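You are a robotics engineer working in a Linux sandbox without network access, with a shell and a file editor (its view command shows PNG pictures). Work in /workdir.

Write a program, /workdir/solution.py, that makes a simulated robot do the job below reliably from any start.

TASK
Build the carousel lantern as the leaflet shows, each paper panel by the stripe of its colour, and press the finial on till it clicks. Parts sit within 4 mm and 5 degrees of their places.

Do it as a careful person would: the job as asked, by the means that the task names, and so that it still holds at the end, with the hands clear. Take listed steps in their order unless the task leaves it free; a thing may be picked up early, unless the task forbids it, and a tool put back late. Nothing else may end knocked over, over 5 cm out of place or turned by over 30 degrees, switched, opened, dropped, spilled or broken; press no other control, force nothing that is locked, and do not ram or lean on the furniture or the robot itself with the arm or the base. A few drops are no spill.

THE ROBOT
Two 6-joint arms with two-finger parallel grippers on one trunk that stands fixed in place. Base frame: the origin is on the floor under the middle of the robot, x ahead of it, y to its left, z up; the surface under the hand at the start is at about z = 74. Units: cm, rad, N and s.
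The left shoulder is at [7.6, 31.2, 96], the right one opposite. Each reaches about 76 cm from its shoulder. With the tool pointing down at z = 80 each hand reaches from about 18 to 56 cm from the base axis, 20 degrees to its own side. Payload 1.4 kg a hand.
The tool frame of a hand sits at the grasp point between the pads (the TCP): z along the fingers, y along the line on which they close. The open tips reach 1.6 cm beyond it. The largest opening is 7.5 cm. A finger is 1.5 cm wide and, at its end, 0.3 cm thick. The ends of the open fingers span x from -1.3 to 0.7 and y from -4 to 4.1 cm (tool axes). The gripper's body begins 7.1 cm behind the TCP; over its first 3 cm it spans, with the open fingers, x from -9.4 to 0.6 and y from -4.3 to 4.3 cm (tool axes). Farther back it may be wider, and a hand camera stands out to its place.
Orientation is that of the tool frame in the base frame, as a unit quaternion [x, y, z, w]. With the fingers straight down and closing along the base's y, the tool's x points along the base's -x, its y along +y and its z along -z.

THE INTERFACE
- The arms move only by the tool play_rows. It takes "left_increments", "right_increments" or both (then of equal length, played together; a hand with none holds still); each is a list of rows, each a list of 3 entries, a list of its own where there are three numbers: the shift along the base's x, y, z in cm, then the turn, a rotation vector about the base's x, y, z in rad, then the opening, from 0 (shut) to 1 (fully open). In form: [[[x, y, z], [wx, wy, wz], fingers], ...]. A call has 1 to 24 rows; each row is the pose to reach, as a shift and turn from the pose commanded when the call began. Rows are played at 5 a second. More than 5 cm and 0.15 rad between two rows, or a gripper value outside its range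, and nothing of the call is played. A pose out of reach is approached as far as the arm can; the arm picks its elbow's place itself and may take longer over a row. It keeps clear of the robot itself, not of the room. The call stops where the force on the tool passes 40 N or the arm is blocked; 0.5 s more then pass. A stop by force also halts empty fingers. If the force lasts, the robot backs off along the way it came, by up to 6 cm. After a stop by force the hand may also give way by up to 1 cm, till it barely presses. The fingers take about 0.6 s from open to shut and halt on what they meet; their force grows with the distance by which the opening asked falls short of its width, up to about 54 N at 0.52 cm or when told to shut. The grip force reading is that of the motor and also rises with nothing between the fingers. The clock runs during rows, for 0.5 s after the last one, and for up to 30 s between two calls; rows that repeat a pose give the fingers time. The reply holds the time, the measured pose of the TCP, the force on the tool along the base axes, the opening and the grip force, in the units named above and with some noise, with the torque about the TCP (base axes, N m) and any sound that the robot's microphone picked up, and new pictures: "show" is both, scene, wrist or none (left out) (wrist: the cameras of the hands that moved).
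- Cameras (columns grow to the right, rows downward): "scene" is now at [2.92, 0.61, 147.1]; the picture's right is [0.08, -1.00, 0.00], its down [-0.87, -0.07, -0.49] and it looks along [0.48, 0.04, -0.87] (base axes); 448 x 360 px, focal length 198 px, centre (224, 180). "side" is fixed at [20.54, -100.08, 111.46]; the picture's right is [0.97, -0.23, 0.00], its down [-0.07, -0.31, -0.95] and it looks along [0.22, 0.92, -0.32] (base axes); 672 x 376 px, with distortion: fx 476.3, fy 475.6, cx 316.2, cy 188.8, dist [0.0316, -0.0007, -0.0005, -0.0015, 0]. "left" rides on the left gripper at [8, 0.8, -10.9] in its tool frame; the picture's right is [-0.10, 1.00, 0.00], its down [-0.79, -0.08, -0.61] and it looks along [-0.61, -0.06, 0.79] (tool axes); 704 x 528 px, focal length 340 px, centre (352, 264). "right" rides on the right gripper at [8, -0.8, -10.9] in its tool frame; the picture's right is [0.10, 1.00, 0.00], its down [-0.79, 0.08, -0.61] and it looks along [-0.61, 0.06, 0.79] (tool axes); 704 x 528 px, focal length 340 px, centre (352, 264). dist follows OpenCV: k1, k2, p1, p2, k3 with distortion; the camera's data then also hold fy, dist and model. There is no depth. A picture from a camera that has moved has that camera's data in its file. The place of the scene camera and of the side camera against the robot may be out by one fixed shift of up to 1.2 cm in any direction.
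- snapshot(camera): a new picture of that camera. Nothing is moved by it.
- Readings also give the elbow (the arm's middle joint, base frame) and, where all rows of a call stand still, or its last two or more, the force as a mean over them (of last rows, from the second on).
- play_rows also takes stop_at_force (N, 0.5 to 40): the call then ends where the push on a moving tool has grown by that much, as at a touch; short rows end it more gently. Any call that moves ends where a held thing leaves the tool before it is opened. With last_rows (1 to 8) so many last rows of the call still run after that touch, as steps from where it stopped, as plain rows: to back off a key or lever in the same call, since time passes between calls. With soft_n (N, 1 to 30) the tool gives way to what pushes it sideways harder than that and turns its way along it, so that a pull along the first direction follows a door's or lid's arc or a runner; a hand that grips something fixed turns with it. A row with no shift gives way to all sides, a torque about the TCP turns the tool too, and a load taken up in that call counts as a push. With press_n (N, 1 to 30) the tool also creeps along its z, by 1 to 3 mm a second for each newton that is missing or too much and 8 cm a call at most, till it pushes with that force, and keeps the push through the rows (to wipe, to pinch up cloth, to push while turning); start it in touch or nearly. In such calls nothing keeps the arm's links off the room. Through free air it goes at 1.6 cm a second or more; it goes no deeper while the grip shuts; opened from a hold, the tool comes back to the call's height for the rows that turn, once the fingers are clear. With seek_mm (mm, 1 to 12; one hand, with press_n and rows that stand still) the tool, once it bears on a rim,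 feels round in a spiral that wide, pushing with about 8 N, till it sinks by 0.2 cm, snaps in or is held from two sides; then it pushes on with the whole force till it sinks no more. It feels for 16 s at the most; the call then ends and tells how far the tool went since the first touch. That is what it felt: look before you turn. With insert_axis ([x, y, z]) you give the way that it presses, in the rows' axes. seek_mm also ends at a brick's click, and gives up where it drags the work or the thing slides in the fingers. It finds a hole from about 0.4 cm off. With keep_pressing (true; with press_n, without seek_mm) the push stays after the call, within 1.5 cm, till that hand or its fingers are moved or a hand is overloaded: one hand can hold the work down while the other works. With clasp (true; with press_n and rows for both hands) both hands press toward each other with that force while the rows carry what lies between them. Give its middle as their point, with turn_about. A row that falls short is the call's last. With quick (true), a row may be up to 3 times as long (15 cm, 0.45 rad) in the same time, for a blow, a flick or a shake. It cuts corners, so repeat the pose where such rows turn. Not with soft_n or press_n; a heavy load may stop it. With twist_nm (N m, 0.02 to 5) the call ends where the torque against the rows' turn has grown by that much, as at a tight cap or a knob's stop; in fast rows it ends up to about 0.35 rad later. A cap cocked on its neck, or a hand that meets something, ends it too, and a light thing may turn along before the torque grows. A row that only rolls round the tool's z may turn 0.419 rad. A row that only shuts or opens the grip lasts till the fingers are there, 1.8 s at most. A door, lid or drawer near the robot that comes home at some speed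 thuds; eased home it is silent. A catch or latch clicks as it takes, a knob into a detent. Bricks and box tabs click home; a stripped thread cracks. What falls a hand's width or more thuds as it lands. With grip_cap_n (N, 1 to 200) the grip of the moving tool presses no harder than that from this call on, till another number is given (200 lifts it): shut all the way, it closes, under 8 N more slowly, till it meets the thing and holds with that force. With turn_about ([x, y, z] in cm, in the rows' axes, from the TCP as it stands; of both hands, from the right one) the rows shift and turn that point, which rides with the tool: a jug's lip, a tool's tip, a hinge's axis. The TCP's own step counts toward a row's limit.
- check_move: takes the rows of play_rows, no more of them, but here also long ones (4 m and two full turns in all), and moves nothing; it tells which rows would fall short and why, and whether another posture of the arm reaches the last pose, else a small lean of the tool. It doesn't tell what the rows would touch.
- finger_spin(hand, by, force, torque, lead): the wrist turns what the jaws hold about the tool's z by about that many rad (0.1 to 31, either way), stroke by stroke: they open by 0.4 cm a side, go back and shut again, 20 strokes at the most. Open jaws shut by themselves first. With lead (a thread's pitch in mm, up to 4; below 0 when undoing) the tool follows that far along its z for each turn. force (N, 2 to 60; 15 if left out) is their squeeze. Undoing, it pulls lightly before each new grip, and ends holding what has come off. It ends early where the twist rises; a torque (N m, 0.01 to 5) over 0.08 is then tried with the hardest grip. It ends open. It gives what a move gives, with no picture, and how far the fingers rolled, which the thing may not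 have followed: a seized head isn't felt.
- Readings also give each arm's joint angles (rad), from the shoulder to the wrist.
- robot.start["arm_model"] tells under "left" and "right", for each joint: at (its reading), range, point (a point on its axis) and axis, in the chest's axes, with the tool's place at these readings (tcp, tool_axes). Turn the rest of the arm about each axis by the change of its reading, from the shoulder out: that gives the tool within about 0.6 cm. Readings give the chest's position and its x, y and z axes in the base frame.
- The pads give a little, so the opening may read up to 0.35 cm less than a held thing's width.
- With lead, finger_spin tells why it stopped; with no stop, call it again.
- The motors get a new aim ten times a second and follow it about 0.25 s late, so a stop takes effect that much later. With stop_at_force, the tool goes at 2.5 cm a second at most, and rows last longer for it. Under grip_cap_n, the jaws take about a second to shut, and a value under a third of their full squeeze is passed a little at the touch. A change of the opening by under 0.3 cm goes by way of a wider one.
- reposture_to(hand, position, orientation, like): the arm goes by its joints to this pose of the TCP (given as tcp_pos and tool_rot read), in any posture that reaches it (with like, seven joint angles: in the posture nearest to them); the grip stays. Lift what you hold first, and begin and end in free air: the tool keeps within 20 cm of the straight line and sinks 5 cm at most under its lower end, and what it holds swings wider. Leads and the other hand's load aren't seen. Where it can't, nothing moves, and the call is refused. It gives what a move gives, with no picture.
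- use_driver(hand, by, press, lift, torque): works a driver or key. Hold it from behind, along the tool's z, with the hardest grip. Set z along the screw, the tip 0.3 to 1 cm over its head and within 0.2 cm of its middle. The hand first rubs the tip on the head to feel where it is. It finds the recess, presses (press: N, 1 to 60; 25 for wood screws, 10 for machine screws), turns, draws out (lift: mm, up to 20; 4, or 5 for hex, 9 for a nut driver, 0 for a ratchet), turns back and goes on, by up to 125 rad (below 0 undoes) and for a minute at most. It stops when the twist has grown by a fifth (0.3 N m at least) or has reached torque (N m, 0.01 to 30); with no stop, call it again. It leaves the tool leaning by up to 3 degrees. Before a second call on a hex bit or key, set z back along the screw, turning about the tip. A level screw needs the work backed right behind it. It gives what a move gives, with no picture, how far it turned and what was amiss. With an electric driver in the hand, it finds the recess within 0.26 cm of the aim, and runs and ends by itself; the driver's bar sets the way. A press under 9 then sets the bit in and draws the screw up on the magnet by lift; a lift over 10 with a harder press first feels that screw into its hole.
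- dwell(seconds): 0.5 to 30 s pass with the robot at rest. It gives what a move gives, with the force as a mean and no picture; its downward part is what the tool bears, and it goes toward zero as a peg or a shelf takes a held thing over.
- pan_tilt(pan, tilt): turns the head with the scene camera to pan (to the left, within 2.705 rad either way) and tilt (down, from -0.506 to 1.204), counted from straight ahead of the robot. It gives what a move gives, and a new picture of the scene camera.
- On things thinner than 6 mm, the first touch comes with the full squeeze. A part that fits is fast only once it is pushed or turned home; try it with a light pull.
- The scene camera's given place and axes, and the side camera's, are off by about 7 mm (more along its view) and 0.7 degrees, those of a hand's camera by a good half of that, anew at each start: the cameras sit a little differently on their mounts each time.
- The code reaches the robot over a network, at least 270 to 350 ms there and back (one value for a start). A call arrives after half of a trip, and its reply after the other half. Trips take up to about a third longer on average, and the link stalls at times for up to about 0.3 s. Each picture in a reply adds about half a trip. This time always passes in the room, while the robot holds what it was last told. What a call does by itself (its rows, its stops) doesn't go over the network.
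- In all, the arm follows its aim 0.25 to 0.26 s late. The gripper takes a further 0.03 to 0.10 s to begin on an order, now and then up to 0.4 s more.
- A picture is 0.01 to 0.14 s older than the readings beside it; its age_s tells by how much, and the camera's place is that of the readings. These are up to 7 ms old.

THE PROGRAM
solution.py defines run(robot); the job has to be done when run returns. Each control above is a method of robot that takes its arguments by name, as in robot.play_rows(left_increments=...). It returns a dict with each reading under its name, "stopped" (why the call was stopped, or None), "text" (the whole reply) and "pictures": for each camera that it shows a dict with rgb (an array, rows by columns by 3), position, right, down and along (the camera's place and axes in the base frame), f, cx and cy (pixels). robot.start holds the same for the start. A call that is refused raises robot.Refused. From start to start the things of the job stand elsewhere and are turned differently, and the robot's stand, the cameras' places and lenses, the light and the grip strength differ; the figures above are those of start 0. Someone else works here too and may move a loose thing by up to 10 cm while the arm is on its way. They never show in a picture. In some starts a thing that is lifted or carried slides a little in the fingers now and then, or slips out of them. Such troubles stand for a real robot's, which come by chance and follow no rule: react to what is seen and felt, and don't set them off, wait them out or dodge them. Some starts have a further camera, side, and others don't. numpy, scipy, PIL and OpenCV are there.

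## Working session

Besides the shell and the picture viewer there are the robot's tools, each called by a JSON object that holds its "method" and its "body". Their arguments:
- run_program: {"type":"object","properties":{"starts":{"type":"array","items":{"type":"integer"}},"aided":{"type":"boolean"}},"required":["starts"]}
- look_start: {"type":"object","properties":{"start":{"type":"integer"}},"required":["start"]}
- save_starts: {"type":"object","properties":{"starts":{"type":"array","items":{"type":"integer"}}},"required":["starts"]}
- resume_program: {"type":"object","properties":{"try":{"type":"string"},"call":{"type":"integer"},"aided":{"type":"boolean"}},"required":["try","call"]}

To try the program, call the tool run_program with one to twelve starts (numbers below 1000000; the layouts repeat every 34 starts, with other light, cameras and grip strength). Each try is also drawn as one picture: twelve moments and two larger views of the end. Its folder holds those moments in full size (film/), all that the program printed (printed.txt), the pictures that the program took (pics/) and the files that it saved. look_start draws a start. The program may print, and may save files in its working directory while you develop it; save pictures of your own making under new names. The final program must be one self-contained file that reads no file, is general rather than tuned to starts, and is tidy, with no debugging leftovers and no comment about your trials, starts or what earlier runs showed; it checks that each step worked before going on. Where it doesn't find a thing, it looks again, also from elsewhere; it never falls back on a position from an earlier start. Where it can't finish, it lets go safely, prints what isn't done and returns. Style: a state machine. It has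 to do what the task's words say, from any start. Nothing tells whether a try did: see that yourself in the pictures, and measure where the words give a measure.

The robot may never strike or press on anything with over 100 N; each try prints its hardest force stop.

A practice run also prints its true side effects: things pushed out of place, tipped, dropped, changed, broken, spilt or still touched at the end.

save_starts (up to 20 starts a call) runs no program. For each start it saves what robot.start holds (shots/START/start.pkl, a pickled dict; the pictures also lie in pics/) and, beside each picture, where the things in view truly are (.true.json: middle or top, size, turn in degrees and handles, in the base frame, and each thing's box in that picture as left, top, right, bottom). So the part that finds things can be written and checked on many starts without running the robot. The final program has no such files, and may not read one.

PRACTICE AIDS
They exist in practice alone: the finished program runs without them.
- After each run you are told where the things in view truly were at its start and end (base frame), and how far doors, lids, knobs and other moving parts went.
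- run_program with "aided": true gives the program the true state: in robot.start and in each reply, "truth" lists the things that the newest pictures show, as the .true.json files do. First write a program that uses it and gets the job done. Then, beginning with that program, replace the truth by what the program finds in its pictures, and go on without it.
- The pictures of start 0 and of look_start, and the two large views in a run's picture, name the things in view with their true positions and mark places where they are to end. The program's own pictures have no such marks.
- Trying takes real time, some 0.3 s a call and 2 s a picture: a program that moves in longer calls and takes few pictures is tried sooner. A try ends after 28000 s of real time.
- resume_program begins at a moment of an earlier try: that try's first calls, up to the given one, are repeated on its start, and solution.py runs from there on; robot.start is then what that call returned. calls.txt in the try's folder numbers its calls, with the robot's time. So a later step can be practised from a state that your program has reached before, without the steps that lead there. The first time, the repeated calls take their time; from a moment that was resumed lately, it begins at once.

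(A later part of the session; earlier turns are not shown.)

```bash
cd /workdir && cat src/arm.py src/plan.py
```

```text
# ---------------------------------------------------------------- one arm

OPEN = 7.5
BACKLASH = np.array([3.6, 1.4, 0.4, 0.4, 1.9, 1.0]) * 1e-3
FRICTION = np.array([7.0, 21.0, 16.0, 14.0, 10.0, 9.0]) * 1e-3      # how far a joint trails its aim
DROOP = np.array([0.0, -3.0, -2.5, 0.0, 0.0, 0.0]) * 1e-3            # the aim at which a joint is unstrained
PULSE = np.array([15.0, 31.0, 22.0, 21.0, 16.0, 12.0]) * 1e-3       # the least pulse of the aim that moves a joint
PULSE_GAIN = np.array([0.35, 0.58, 0.5, 0.47, 0.36, 0.25])          # the share of the rest that the joint follows
SCATTER = np.array([1.8, 2.5, 2.7, 1.5, 1.1, 0.8]) * 1e-3           # how far it is off after a pulse
STIFFNESS = np.array([80.0, 80.0, 80.0, 10.0, 10.0, 10.0]) * 100    # N cm / rad
FEELERS = np.array([0.005, 1.0, 0.005, 1.0, 1.0, 0.005])           # how readily a joint is used for a touch
SAG = np.array([0.9, 1.1, 4.5, 13.0]) * 1e-3
SLACK = 2e-3
BENDING = np.array([3.0, 2.5, 2.0, 3.0, 5.0, 2.0]) * 1e-3


def finger_balls():
    """Balls that fill a finger whose pad is the plane y = 0."""
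    rows = []
    for z, radius in ((1.38, 0.22), (0.95, 0.22), (0.5, 0.25), (0.0, 0.25), (-0.5, 0.28), (-1.1, 0.35),
                      (-1.8, 0.5), (-2.7, 0.7), (-3.8, 0.95), (-5.0, 1.1), (-6.1, 1.15)):
        far = np.interp(z, (-5.1, -4.1, -1.8, 0.0, 1.6), (-9.5, -6.3, -3.2, -1.5, -0.6)) + radius
        count = int((0.7 - radius - far) / (1.5 * radius)) + 2
        rows += [(x, radius, z, radius) for x in np.linspace(far, 0.7 - radius, count)]
    return np.array(rows)


FINGER_BALLS = finger_balls()
PALM_BALLS = np.array([(x, y, -8.4, 1.5) for x in (-0.9, -3.2, -5.6, -7.9) for y in (-3.2, -1.1, 1.1, 3.2)]
                      + [(-0.1, y, -6.8, 0.85) for y in np.linspace(-3.6, 3.6, 9)]
                      + [(x, y, -7.1, 0.9) for x in (-1.6, -3.1, -4.6, -6.1, -7.6) for y in (-1.3, 0, 1.3)]
                      + [(-4.4, 0, -11.5, 3.2), (-4.4, 0, -14.5, 3.1), (-4.4, 0, -17.5, 3.1)]
                      + [(x, 0, -13.2 + 0.1 * x, 0.9) for x in (0.0, 1.7, 3.4, 5.1)])


def gravity_torques(hand, q):
    _, p, axes = chain(hand, q)
    centres = np.array([(p[1] + p[2]) / 2, (p[2] + p[3]) / 2, (p[3] + p[4]) / 2, p[4] - 5.3 * axes[5]])
    weights = np.array([1.5, 1.0, 0.45, 1.2]) * 0.0981
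    levers = [weights[j - 1:] @ (centres[j - 1:] - p[j]) for j in range(1, 5)]
    return np.array([lever[0] * axis[1] - lever[1] * axis[0] for lever, axis in zip(levers, axes[1:])])


def moved_balls(T, balls):
    return np.column_stack([apply(T, balls[:, :3]), balls[:, 3]])


class Arm:
    """What an arm's readings mean, and how to aim it so that it truly arrives."""

    def __init__(self, rig, hand):
        self.rig, self.world, self.hand = rig, rig.world, hand
        self.world.arms.append(self)
        self.mount = Body(self.world, hand + " mount")
        self.world.put(self.mount, pose(shoulder(hand)), [1.5, 1.5, 1.0, 0.007, 0.007, 0.0])
        self.slots = self.world.reserve(self, 22)
        self.errors = np.concatenate([np.zeros(6), SAG, BACKLASH, np.zeros(6)])
        sigma = np.concatenate([[0.025, 0.025, 0.025, 0.05, 0.04, 0.05], 0.4 * SAG + 4e-4,
                                0.25 * BACKLASH + 2e-4, [SLACK] * 6])
        self.world.covariance[self.slots, self.slots] = np.diag(sigma ** 2)
        self.camera = Body(self.world, hand + " camera")
        self.world.put(self.camera, camera_mount(hand), [0.25, 0.25, 0.6, 0.008, 0.008, 0.008], self)
        self.read = self.joints_in(rig.robot.start)
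        self.aim = self.read.copy()
        self.play, self.lean = np.zeros(6), np.zeros(6)
        self.trail, self.pulse = np.array([DROOP + FRICTION, DROOP - FRICTION]), np.array([PULSE, PULSE])
        self.grip, self.opening, self.held = OPEN, OPEN, None
        self.is_adrift = False      # the robot's aim is not quite known
        self.barred = []            # postures that the robot refuses, each with the other arm's if that is why
        self.refresh()
        self.world.measure(None, self, self.tool, np.diag([1.5, 1.5, 1.5, 0, 0, 0]), np.zeros(6))

    # ---- as a node of the world

    def basis(self, q, play):
        G = np.zeros((6, 22))
        G[:, :6] = G[:, 16:] = np.eye(6)
        G[1:5, 6:10] = np.diag(gravity_torques(self.hand, q))
        G[:, 10:16] = -np.diag(play)
        return G

    def refresh(self):
        G = self.basis(self.read, self.play)
        self.joints = self.read + G @ self.errors
        self.offset = self.mount.local @ pose(-shoulder(self.hand))
        self.tool, points, axes = self.chain(self.joints)
        self.twists = np.vstack([np.cross(points, axes).T, axes.T]) @ G

    def chain(self, q):
        T, points, axes = chain(self.hand, q)
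        return self.offset @ T, apply(self.offset, points), axes @ self.offset[:3, :3].T

    def tool_at(self, q):
        return self.offset @ forward(self.hand, q)

    def joints_for(self, tool):
        return inverse(self.hand, inv(self.offset) @ tool)

    def margin(self, q):
        """How much room the joints have in this true posture; negative when it is out of reach."""
        return -1.0 if q is None else joint_margin(q - self.joints + self.read)

    def pose(self):
        return self.tool

    def jacobian(self):
        J = self.mount.jacobian()
        J[:, self.slots] = self.twists
        return J

    def correct(self, step):
        self.errors += step[self.slots]
        self.refresh()

    def hand_balls(self, opening):
        fingers = [(FINGER_BALLS + [0, opening / 2, 0, 0]) * [1, side, 1, 1] for side in (-1, 1)]
        return np.vstack(fingers + [PALM_BALLS, [8.3, 0.8 * SIDE[self.hand], -12.2, 2.0]])

    def balls(self, q=None, local=None):
        """Balls that fill the arm, and those given in the tool's frame, with these joints."""
        T, p, axes = self.chain(self.joints if q is None else q)
        links = [(*(p[1] + share * (p[2] - p[1])), 4.5) for share in (0.5, 0.75, 1.0)]
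        links += [(*(p[3] + share * (p[2] + 5.0 * UP - p[3])), 4.2) for share in (0.0, 0.2, 0.4, 0.6, 0.8, 1.0)]
        links.append((*(p[4] + 7.0 * axes[4] + 0.3 * (p[3] - p[4])), 4.6))
        return np.vstack([moved_balls(T, self.hand_balls(self.opening) if local is None else local), links])

    # ---- readings

    def joints_in(self, reply):
        """The joints as read, from all that a reply tells of them."""
        q = joints_from_reading(self.hand, reply[self.hand + "_joint angles"])
        T = forward(self.hand, q)
        turn = Rotation.from_quat(reply[self.hand + "_tool_rot"]).as_matrix()
        miss = np.concatenate([reply[self.hand + "_tcp_pos"] - T[:3, 3], rotvec(turn @ T[:3, :3].T)])
        trust = np.repeat([1 / 0.015, 1 / 0.0014], 3)
        J = jacobian(self.hand, q) * trust[:, None]
        return q + np.linalg.solve(J.T @ J + np.eye(6) / 0.0012 ** 2, J.T @ (miss * trust))

    def note(self, read, play=None):
        """Takes in a new reading; what the model cannot explain fades as the arm moves on."""
        change = read - self.read
        self.play = np.clip(self.play + change / BACKLASH, -1, 1) if play is None else play
        keep = math.exp(-np.abs(change).max() / 0.3)
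        slack = slice(self.slots.stop - 6, self.slots.stop)
        P = self.world.covariance
        P[slack] *= keep
        P[:, slack] *= keep
        P[slack, slack] += np.diag((1 - keep ** 2) * SLACK ** 2 + np.minimum(0.15 * np.abs(change), 5e-4) ** 2)
        self.errors[16:] *= keep
        self.read = read
        self.refresh()

    def calm(self):
        """The aim that leaves all joints at rest where they are."""
        return self.read + self.trail.mean(0)

    # ---- moving

    def rows(self, aims):
        """The argument of a call whose rows aim at these joints."""
        start = forward(self.hand, self.aim)
        poses = [forward(self.hand, q) for q in aims]
        return {self.hand + "_increments": [[(T[:3, 3] - start[:3, 3]).tolist(), rotvec(T[:3, :3] @ start[:3, :3].T).tolist(),
                                             self.grip / OPEN] for T in poses]}

    def send(self, aims, **options):
        """Plays rows that aim at these joints; false if the arm was stopped or fell short."""
        for k in range(0, len(aims), 24):
            self.reply = self.rig.call("play_rows", **self.rows(aims[k:k + 24]), **options)
            self.aim = aims[k:k + 24][-1].copy()
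            if self.reply["stopped"] or "out of reach" in self.reply["text"]:
                self.note(self.joints_in(self.reply))
                self.aim, self.lean = self.read.copy(), np.zeros(6)
                self.is_adrift = not self.reply["stopped"]
                self.aim_anew()
                return False
        return True

    def aim_anew(self):
        """After a move that fell short, this sets the robot's aim to what it is thought to be."""
        T = forward(self.hand, self.aim)
        with contextlib.suppress(self.rig.robot.Refused):
            if self.is_adrift:
                self.rig.call("reposture_to", hand=self.hand, position=T[:3, 3].tolist(),
                              orientation=Rotation.from_matrix(T[:3, :3]).as_quat().tolist(),
                              like=list(self.reply[self.hand + "_joint angles"]))
                self.is_adrift = False

    def may_follow(self, path):
        """Asks the robot whether the arm would meet the robot itself on a path; such a posture is then barred."""
        some = np.unique(np.linspace(0, len(path) - 1, 24).round().astype(int))
        aims = np.clip(self.lead(path)[0], JOINT_LOW + 0.003, JOINT_HIGH - 0.003)[some]
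        with contextlib.suppress(self.rig.robot.Refused):
            clash = re.search(r"row (\d+): the arm would meet the (\w+)", self.rig.robot.check_move(**self.rows(aims))["text"])
            if clash:
                log('BARRED', clash[0], len(some))  #D
                theirs = self.rig.other(self).joints if clash[2] == "other" else None
                self.barred.append((path[some[min(int(clash[1]), len(some)) - 1]], theirs))
                return False
        return True

    def in_steps(self, aims):
        """The same aims, with rows put in between where one would be too long."""
        rows, last = [], self.aim
        for q in np.clip(aims, JOINT_LOW + 0.003, JOINT_HIGH - 0.003):
            A, B = forward(self.hand, last), forward(self.hand, q)
            count = int(max(distance(A, B) / 4.8, angle(A, B) / 0.144)) + 1
            rows += [last + (q - last) * (k + 1) / count for k in range(count)]
            last = q
        return rows

    def lead(self, path):
        """Aims that take the true joints along a path, each joint led by its friction.

        Also gives, for the path's end, each joint's play, the way it goes, and how far it has gone that way.
        """
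        aims, last, play, lean = [], self.joints, self.play, self.lean
        edge, stretch = last, np.zeros(6)
        for q in path:
            going = np.abs(q - edge) > 0.0015
            way = np.where(going, np.sign(q - edge), lean)
            stretch = np.where(way == lean, stretch, 0.0) + np.abs(q - last)
            edge, play, lean, last = np.where(going, q, edge), np.where(going, way, play), way, q
            aims.append(q - self.basis(q, play) @ self.errors + ((1 + np.outer([1, -1], lean)) * self.trail).mean(0))
        return aims, play, lean, stretch

    def follow(self, path, rest=1, free=True):
        """Takes the true joints along a path, a row for each point; where it is free, their friction is learnt."""
        aims, play, self.lean, stretch = self.lead(path)
        before = self.read
        if not self.send(self.in_steps(aims + [aims[-1]] * rest)):
            return False
        read = self.joints_in(self.reply)
        self.note(read, np.where(stretch > 0.012, play, np.clip(self.play + (read - before) / BACKLASH, -1, 1)))
        if free:
            which = (self.lean < 0).astype(int), np.arange(6)
            news = np.clip(self.aim - self.read - self.trail[which], -0.5 * FRICTION, 0.5 * FRICTION)
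            self.trail[which] += 0.2 * (stretch > 0.03) * news
        else:
            self.strained()
        return True

    def strained(self):
        """A push bends the arm in ways that its readings do not show."""
        slack = slice(self.slots.stop - 6, self.slots.stop)
        self.world.covariance[slack, slack] += np.diag(np.square(BENDING))

    def line(self, goals, step):
        """The joints along straight ways of the tool through these poses, or None if they leave the arm's reach."""
        path = []
        for start, goal in zip([self.tool] + goals, goals):
            count = int(max(distance(start, goal) / step, angle(start, goal) / (0.04 * step))) + 1
            path += [self.joints_for(between(start, goal, (k + 1) / count)) for k in range(count)]
        return path if min(map(self.margin, path)) > min(0.0, self.margin(self.joints) - 0.01) else None

    def glide(self, goals, step, free=True):
        path = self.line(goals, step)
        return path is not None and self.follow(path, free=free)

    def nudge(self, change):
        """Knocks some joints on by small steps, with one short pulse of their aims, and leaves all calm."""
        way = np.sign(change) * (np.abs(change) > 3e-4)
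        wanted = np.abs(way) * (change + BACKLASH * (way - self.play))
        which = (way < 0).astype(int), np.arange(6)
        calm, before = self.calm(), self.read
        self.lean = np.zeros(6)
        if not self.send(self.in_steps([calm, calm + way * self.pulse[which] + wanted / PULSE_GAIN, calm + wanted])):
            return False
        self.note(self.joints_in(self.reply))
        log('    nudge', wanted * 1e3, (self.read - before) * 1e3, self.pulse[which] * 1e3)  #D
        short = way * (wanted - self.read + before) / PULSE_GAIN
        self.pulse[which] = np.clip(self.pulse[which] + 0.4 * short, 0.6 * PULSE, 1.6 * PULSE)
        return True

    def levers(self, point):
        """How a frame that rides on the tool shifts and turns with each joint."""
        J = jacobian(self.hand, self.joints)
        J[:3] -= hat(self.tool[:3, :3] @ point[:3, 3]) @ J[3:]
        return J

    def fall(self, point):
        """The shift of such a frame when the shoulder alone lowers it by 1 cm."""
        J = self.levers(point)
        return -J[:3, 1] / J[2, 1]

    def miss(self, point, goal, tolerance, height=0.0):
        """How far such a frame is from its goal, and what each joint does about it, in tolerances.

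        With a height, it is to be so far up the arc on which the shoulder would lower it to the goal.
        """
        here, skew = self.tool @ point, np.eye(6)
        error = np.concatenate([goal[:3, 3] - here[:3, 3], rotvec(goal[:3, :3] @ here[:3, :3].T)])
        if height:
            error[:3] -= height * self.fall(point)
            skew[:2, 2] = self.fall(point)[:2]
        weigh = np.kron(np.eye(2), goal[:3, :3].T) @ skew / np.asarray(tolerance, float)[:, None]
        return weigh @ error, weigh @ self.levers(point)

    def is_at(self, *target):
        return np.abs(self.miss(*target)[0]).max() <= 1.0

    def settle(self, *target, tries=5):
        """Nudges the joints that help most until the frame is within the tolerance (in the goal's axes)."""
        for _ in range(tries):
            if self.is_at(*target):
                break
            error, J = self.miss(*target)
            options = []
            for used in list(itertools.product((0.0, 1.0), repeat=6))[1:]:
                A = J * used
                change = np.linalg.solve(A.T @ A + np.eye(6) / 0.03 ** 2, A.T @ error)
                change *= min(1.0, 0.03 / max(np.abs(change).max(), 1e-9))
                risk = np.square(A).sum(0) @ (SCATTER ** 2 + np.square(0.25 * change))
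                options.append((np.square(error - A @ change).sum() + risk, change))
            left, change = cheapest(options)
            if left > 0.85 * error @ error or not self.nudge(change):
                break
        return self.is_at(*target)

    def feel(self, point, shifts, step=0.2):
        """Takes such a frame through small shifts, mostly with the shoulder and the soft wrist, ready for a touch."""
        J, path, last = self.levers(point)[:3], [], np.zeros(3)
        steer = (J * FEELERS).T @ np.linalg.inv((J * FEELERS) @ J.T)
        for shift in shifts:
            for s in np.linspace(last, shift, int(np.linalg.norm(shift - last) / step) + 2)[1:]:
                path.append(self.joints + steer @ s)
            last = shift
        self.lean = np.zeros(6)
        return self.follow(path, free=False)

    def press(self, point, force):
        """Pushes such a frame down with about this force."""
        push = -force * self.levers(point)[2] / STIFFNESS
        if self.send(self.in_steps([self.calm() + push + FRICTION * np.sign(push) * [0, 1, 1, 0, 0, 0]] * 3)):
            self.note(self.joints_in(self.reply))
        self.strained()

    def relax(self):
        """Takes the strain off the joints, so that the hand will not jump when it lets go."""
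        self.lean = np.zeros(6)
        if self.send(self.in_steps([self.calm()])):
            self.note(self.joints_in(self.reply))

    def fingers(self, width, force=None):
        """Opens or shuts the grip to this width, with the arm at rest."""
        self.grip = min(width, OPEN)
        options = {} if force is None else {"grip_cap_n": force}
        if self.send([self.aim] * (4 if width == 0.0 else 2), **options):
            self.note(self.joints_in(self.reply))


class Rig:
    """The robot with its two arms and its cameras."""

    def __init__(self, robot):
        self.robot, self.world = robot, World()
        self.arms = [Arm(self, hand) for hand in HANDS]
        self.head = Body(self.world, "scene camera")
        self.has_clicked = False

    def listen(self, reply):
        sounds = [line for line in reply["text"].splitlines() if line.startswith("heard")]
        self.has_clicked |= any("snap" in sound or "click" in sound for sound in sounds)
        return reply

    def call(self, name, **arguments):
        reply = self.listen(getattr(self.robot, name)(**arguments))
        for arm in self.arms:
            arm.opening = float(reply[arm.hand + "_opening"])
            if arm.hand + "_increments" not in arguments:
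                read = arm.joints_in(reply)
                if distance(forward(arm.hand, read), forward(arm.hand, arm.read)) > 0.06:
                    arm.note(read)
        return reply

    def other(self, arm):
        return self.arms[1 - self.arms.index(arm)]

    def look(self, arm):
        data = self.listen(self.robot.snapshot(camera=arm.hand))["pictures"][arm.hand]
        read = inverse(arm.hand, camera_pose(data) @ inv(camera_mount(arm.hand)))
        if read is not None and np.abs(read - arm.read).max() < 0.05:
            arm.note(read)
        rail = [(0.3, y, z) for y in np.linspace(-3, 3, 13) for z in (-7.6, -8.2, -8.8)]
        return Picture(self.world, arm.camera, data, apply(arm.tool, rail))

    def look_from_above(self):
        data = self.robot.snapshot(camera="scene")["pictures"]["scene"]
        self.world.put(self.head, camera_pose(data), [0.5, 0.5, 0.8, 0.012, 0.012, 0.012])
        slab = [(x, y, 86.0) for x in range(6, 15, 2) for y in range(-16, 17, 4)]
        return Picture(self.world, self.head, data, np.array(slab))


# ---------------------------------------------------------------- keeping clear of things

SAFE = 1.3
BACK_OFF = 4.0


def backed_off(tool, by=BACK_OFF):
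    return tool @ pose((0, 0, -by))


def shape_balls(shape):
    """Balls that roughly fill a shape's solids."""
    rows = []
    for *centre, hx, hy, hz, is_round in shape.solids:
        half = np.array([hx, hy, hz])
        radius = max(half.min(), 0.2)
        spans = np.maximum(half - radius, 0.0)
        steps = [np.linspace(-s, s, int(math.ceil(2 * s / max(1.4 * radius, 1.2) - 0.01)) + 1) for s in spans]
        points = np.array(list(itertools.product(*steps)))
        if is_round:
            points[:, :2] *= np.minimum(1.0, spans[0] / (np.hypot(*points[:, :2].T) + 1e-9))[:, None]
        rows.append(np.column_stack([points + centre, np.full(len(points), radius)]))
    return np.vstack(rows)


def balls_gap(a, b):
    return float((cdist(a[:, :3], b[:, :3]) - a[:, 3:] - b[:, 3]).min(initial=99.0))


class Room:
    """The room that one arm has, with a given opening of its grip and what it carries."""

    def __init__(self, arm, opening=None, load=None, ignore=(), partner=None):
        self.arm = arm
        things = [b for b in arm.world.things() if not any(b.rides_on(node) for node in (arm, *ignore))]
        self.solids = Solids([(b.shape, b.pose()) for b in things])
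        self.local = arm.hand_balls(arm.opening if opening is None else opening)
        self.local[:, 3] += np.clip(-0.07 * self.local[:, 2], 0.0, 0.5)
        if load is not None:
            self.local = np.vstack([self.local, moved_balls(load[1], shape_balls(load[0]))])
        second = arm.rig.other(arm)
        self.partner = second.balls() if partner is None else partner
        self.barred = [q for q, theirs in arm.barred
                       if theirs is None or (len(self.partner) and self.span(theirs, second.joints) < 8.0)]

    @classmethod
    def now(cls, arm, **options):
        return cls(arm, load=None if arm.held is None else (arm.held.shape, arm.held.local), **options)

    def gap(self, q):
        if self.arm.margin(q) < 0.01:
            return -9.0
        balls = self.arm.balls(q, self.local)
        return min(self.solids.gap(balls), balls_gap(balls, self.partner) - 1.2,
                   *(0.2 * self.span(q, barred) - 1.0 for barred in self.barred))

    def gap_at(self, *tools):
        return min(self.gap(self.arm.joints_for(T)) for T in tools)

    def way_out(self, tool):
        """A pose straight behind this one where the hand has room, or as much as it gets."""
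        best, best_gap = backed_off(tool), -8.0
        for by in np.arange(BACK_OFF, 13.0):
            gap = self.gap_at(backed_off(tool, by))
            if gap > best_gap + 0.15:
                best, best_gap = backed_off(tool, by), gap
            if gap > SAFE + 0.2 or gap < best_gap - 0.3:
                break
        return best

    @staticmethod
    def span(a, b):
        """At most how far anything on the arm travels between two postures."""
        return float(np.linalg.norm((b - a) * [55, 55, 50, 36, 30, 16]))

    def is_free(self, a, b, ends):
        length, done = self.span(a, b), 0.0
        while done < length:
            q = a + (b - a) * done / length
            need = min([SAFE] + [gap - 0.2 + 0.04 * self.span(q, end) for end, gap in ends])
            gap = self.gap(q)
            if gap < need:
                return False
            done += max(1.0, gap - 0.5)
        return True

    def route(self, start, goal):
        """Postures to go by in straight joint moves (two random trees that meet), or None."""
        ends = [(q, min(self.gap(q), SAFE)) for q in (start, goal)]
        if self.is_free(start, goal, ends):
            return [start, goal]
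        trees = [[[start]], [[goal]]]
        for attempt in range(500):
            grown, waiting = trees[attempt % 2], trees[1 - attempt % 2]
            if attempt < 6:
                branch = grown[0]
                T = self.arm.tool_at(branch[0])
                q = self.arm.joints_for(shifted(T, (5 * UP, -6 * T[:3, 2], 10 * UP)[attempt // 2]))
            else:
                branch = grown[RANDOM.integers(len(grown))]
                q = branch[-1] + RANDOM.normal(size=6) * [0.2, 0.2, 0.25, 0.3, 0.25, 0.4] * RANDOM.uniform(0.2, 1.3)
            if self.gap(q) > min(SAFE, ends[attempt % 2][1]) and self.is_free(branch[-1], q, ends):
                grown.append(branch + [q])
                for far in sorted(waiting, key=lambda b: self.span(b[-1], q))[:3]:
                    if self.is_free(q, far[-1], ends):
                        way = grown[-1] + far[::-1]
                        return self.shortened(way[::-1] if attempt % 2 else way, ends)
        return None

    def shortened(self, way, ends):
        for _ in range(3):
            k = 1
            while k < len(way) - 1:
                nearer = (way[k - 1] + 2 * way[k] + way[k + 1]) / 4
                if self.is_free(way[k - 1], way[k + 1], ends):
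                    del way[k]
                    continue
                if self.is_free(way[k - 1], nearer, ends) and self.is_free(nearer, way[k + 1], ends):
                    way[k] = nearer
                k += 1
        return way

    def paced(self, way):
        """A point for each row along a route: slower near things, at corners and at the ends."""
        path = []
        for a, b in zip(way, way[1:]):
            A, B = self.arm.tool_at(a), self.arm.tool_at(b)
            length = max(distance(A, B), 0.6 * self.span(a, b), 32 * angle(A, B), 1e-3)
            done = 0.0
            while done < length:
                room = self.gap(a + (b - a) * done / length)
                done += min(4.3, 1.2 + 1.2 * max(room, 0.0), 1.5 + done, 0.8 + 0.55 * (length - done))
                path.append(a + (b - a) * min(done / length, 1.0))
        return path


def ray_of(azimuth, slant):
    return np.array([math.sin(slant) * math.cos(azimuth), math.sin(slant) * math.sin(azimuth), -math.cos(slant)])


def viewpoint(hand, target, reach, azimuth, slant, offside, swivel):
    """The tool pose whose camera sees the target from this far, this much below and beside the fingers' direction."""
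    R = down(azimuth + swivel, slant - offside)
    return pose(target - reach * ray_of(azimuth, slant) - R @ camera_mount(hand)[:3, 3], R)


def strain(arm, q, least=0.055):
    """A cost for postures near the joints' ends or with the arm stretched out."""
    margin = arm.margin(q)
    return math.inf if margin < least else 6.0 * max(0.0, 0.3 - margin) ** 2 / 0.09


def blindness(arm, q, points, solids, partner):
    """A cost for those of the points that the arm's camera would not see from this posture."""
    camera = arm.tool_at(q) @ arm.camera.local
    seen, eye = apply(inv(camera), points), camera[:3, 3]
    balls = np.vstack([arm.balls(q), partner])
    balls = balls[np.linalg.norm(balls[:, :3] - eye, axis=1) > balls[:, 3] + 2.5]
    unframed = (np.abs(seen[:, :2]) > seen[:, 2:] * [0.95, 0.7]).any(1)
    return float(np.mean(12 * (unframed | balls_hide(balls, points, eye, 0.4) | solids.hide(points, eye, 0.0)) + 8 * unframed))


def views(arm, target, reach, wish, swivels):
    """Postures that turn the camera to a target, each with its cost, the cheapest first."""
    options = []
    for azimuth, slant in itertools.product(np.arange(-180, 180, 15) * DEGREE, np.arange(12, 85, 9) * DEGREE):
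        price = wish(azimuth, slant)
        for scale, offside, swivel in itertools.product((0.85, 1.0, 1.2, 1.45, 1.8), (8, 22, 36), swivels * int(price < 12)):
            q = arm.joints_for(viewpoint(arm.hand, target, scale * reach, azimuth, slant, offside * DEGREE, swivel))
            cost = price + strain(arm, q) + 3 * abs(math.log(scale)) + 2.0 * abs(swivel)
            if cost < math.inf:
                options.append((cost + 0.01 * Room.span(q, arm.joints), q))
    return sorted(options, key=lambda option: option[0])


def best_view(arm, points, reach, wish, through=(), busy=None, lowest=TABLE_Z):
    """A free posture from which the camera sees these points; `wish` prices its azimuth and slant.

    The other arm may be `busy` in more balls than it fills now.
    """
    room = Room.now(arm, partner=None if busy is None else busy + [0, 0, 0, 1.2])
    solids = Solids([(b.shape, b.pose()) for b in arm.world.things() if b not in through])
    best, least = None, math.inf
    for swivels in ([0.0], [-0.5, 0.5], [-0.9, 0.9]):
        for cost, q in views(arm, points.mean(0), reach, wish, swivels) if least > 5.0 else ():
            if cost >= least:
                break
            if arm.tool_at(q)[2, 3] > lowest and room.gap(q) > SAFE + 0.4:
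                cost += blindness(arm, q, points, solids, room.partner if busy is None else busy)
                if cost < least:
                    best, least = q, cost
    return best


def liking(azimuth=None, slant=45 * DEGREE, weight=1.0):
    """A wish for views from about this direction."""
    def price(a, s):
        off = 0.0 if azimuth is None else wrap(a - azimuth)
        return weight * (np.square(off / 0.5) + np.square((s - slant) / 0.3))
    return price


def across(bearing):
    """A wish for a low view at right angles to a bearing; of two as good, chance picks one."""
    whim = RANDOM.uniform(0.0, 2 * math.pi)

    def price(a, s):
        return 4.0 * math.cos(a - bearing) ** 2 + np.square((s - 60 * DEGREE) / 0.3) + 0.3 * math.cos(3 * a + whim)
    return price


def unlike(rays, slant=35 * DEGREE):
    """A wish for a view that is not along any of these rays."""
    def price(a, s):
        return np.square((s - slant) / 0.5) + sum(6.0 * math.exp(8.0 * (ray @ ray_of(a, s) - 1.0)) for ray in rays)
    return price
```

```bash
cd /workdir && cat lg.sh st.py; grep -n "==\|TROUBLE" runs/016_start25/log.txt | grep -n -i "yellow" | head -50
```

```text
awk -v a=$2 -v b=$3 '$1>=a && $1<=b' runs/${B:-015}_start$1/log.txt | grep -E "==|>>|TROUBLE|way |pick|held|MISS|regain|dragged|grip|FOUND|find|NOTE.*(reach|stopped)$4" | grep -v -E "== (FIT|SEAT|RECOVER|CHECK)" | cut -c1-170
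import sys,re,glob,collections
B=sys.argv[1]
for f in sorted(glob.glob(f'runs/{B}_start*/log.txt'),key=lambda f:int(re.search(r'start(\d+)',f)[1])):
    L=open(f).read().split('\n');out=[];cur='';t0=0
    for l in L:
        w=l.split()
        if len(w)<3: continue
        if '>> FIT' in l: cur+=w[3][0]
        if '== PASS' in l: cur+='H'
        if 'TROUBLE' in l: cur+='c' if 'Changed' in l else '!'
        if '== MAKE_WAY' in l: cur+='W'
        if '== SET_DOWN' in l: cur+='D'
        if '== FIND' in l: cur+='?'
        if 'NO WATCH' in l: cur+='n'
        if '>> CHECK' in l or 'SKIP' in l:
            nm=w[3] if 'CHECK' in l else 'SKIP';out.append(nm[:4]+':'+cur);cur=''
    print(re.search(r'start(\d+)',f)[1],' '.join(out),cur,L[-2].split()[0])
104:1353:1037 == TAKE yellow panel cpu 136.60
105:1372:1061 == BRING yellow panel cpu 137.87
106:1374:1061 == PASS_ON yellow panel cpu 138.21
108:1383:1074 == RECOVER yellow panel cpu 145.56
109:1384:1074 == BRING yellow panel cpu 145.56
110:1386:1074 == SET_DOWN yellow panel cpu 145.96
111:1388:1087 == CHOOSE yellow panel cpu 146.09
112:1389:1087 == FIND yellow panel cpu 146.09
113:1414:1124 == CHOOSE yellow panel cpu 150.77
114:1416:1124 == MAKE_WAY yellow panel cpu 150.83
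115:1439:1124 TROUBLE Trouble('no hand can bring the yellow panel to its place')
116:1440:1124 == RECOVER yellow panel cpu 153.76
117:1441:1124 == CHOOSE yellow panel cpu 153.77
118:1442:1124 == FIND yellow panel cpu 153.77
119:1451:1130 == CHOOSE yellow panel cpu 154.85
120:1453:1130 == MAKE_WAY yellow panel cpu 154.90
121:1476:1130 TROUBLE Trouble('no hand can bring the yellow panel to its place')
122:1477:1130 == RECOVER yellow panel cpu 157.72
123:1478:1130 == CHOOSE yellow panel cpu 157.72
124:1479:1130 == FIND yellow panel cpu 157.72
125:1489:1136 == CHOOSE yellow panel cpu 158.81
126:1491:1136 == MAKE_WAY yellow panel cpu 158.84
127:1514:1136 TROUBLE Trouble('no hand can bring the yellow panel to its place')
128:1515:1136 == RECOVER yellow panel cpu 161.19
129:1516:1136 == CHOOSE yellow panel cpu 161.19
130:1517:1136 == FIND yellow panel cpu 161.19
131:1526:1142 == CHOOSE yellow panel cpu 162.21
132:1528:1142 == MAKE_WAY yellow panel cpu 162.25
133:1551:1142 TROUBLE Trouble('no hand can bring the yellow panel to its place')
134:1552:1142 == RECOVER yellow panel cpu 164.64
135:1553:1142 == CHOOSE yellow panel cpu 164.64
136:1554:1142 == FIND yellow panel cpu 164.64
137:1563:1148 == CHOOSE yellow panel cpu 165.69
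138:1565:1148 == MAKE_WAY yellow panel cpu 165.72
139:1588:1148 TROUBLE Trouble('no hand can bring the yellow panel to its place')
140:1589:1148 == GIVE_UP yellow panel cpu 167.76
```

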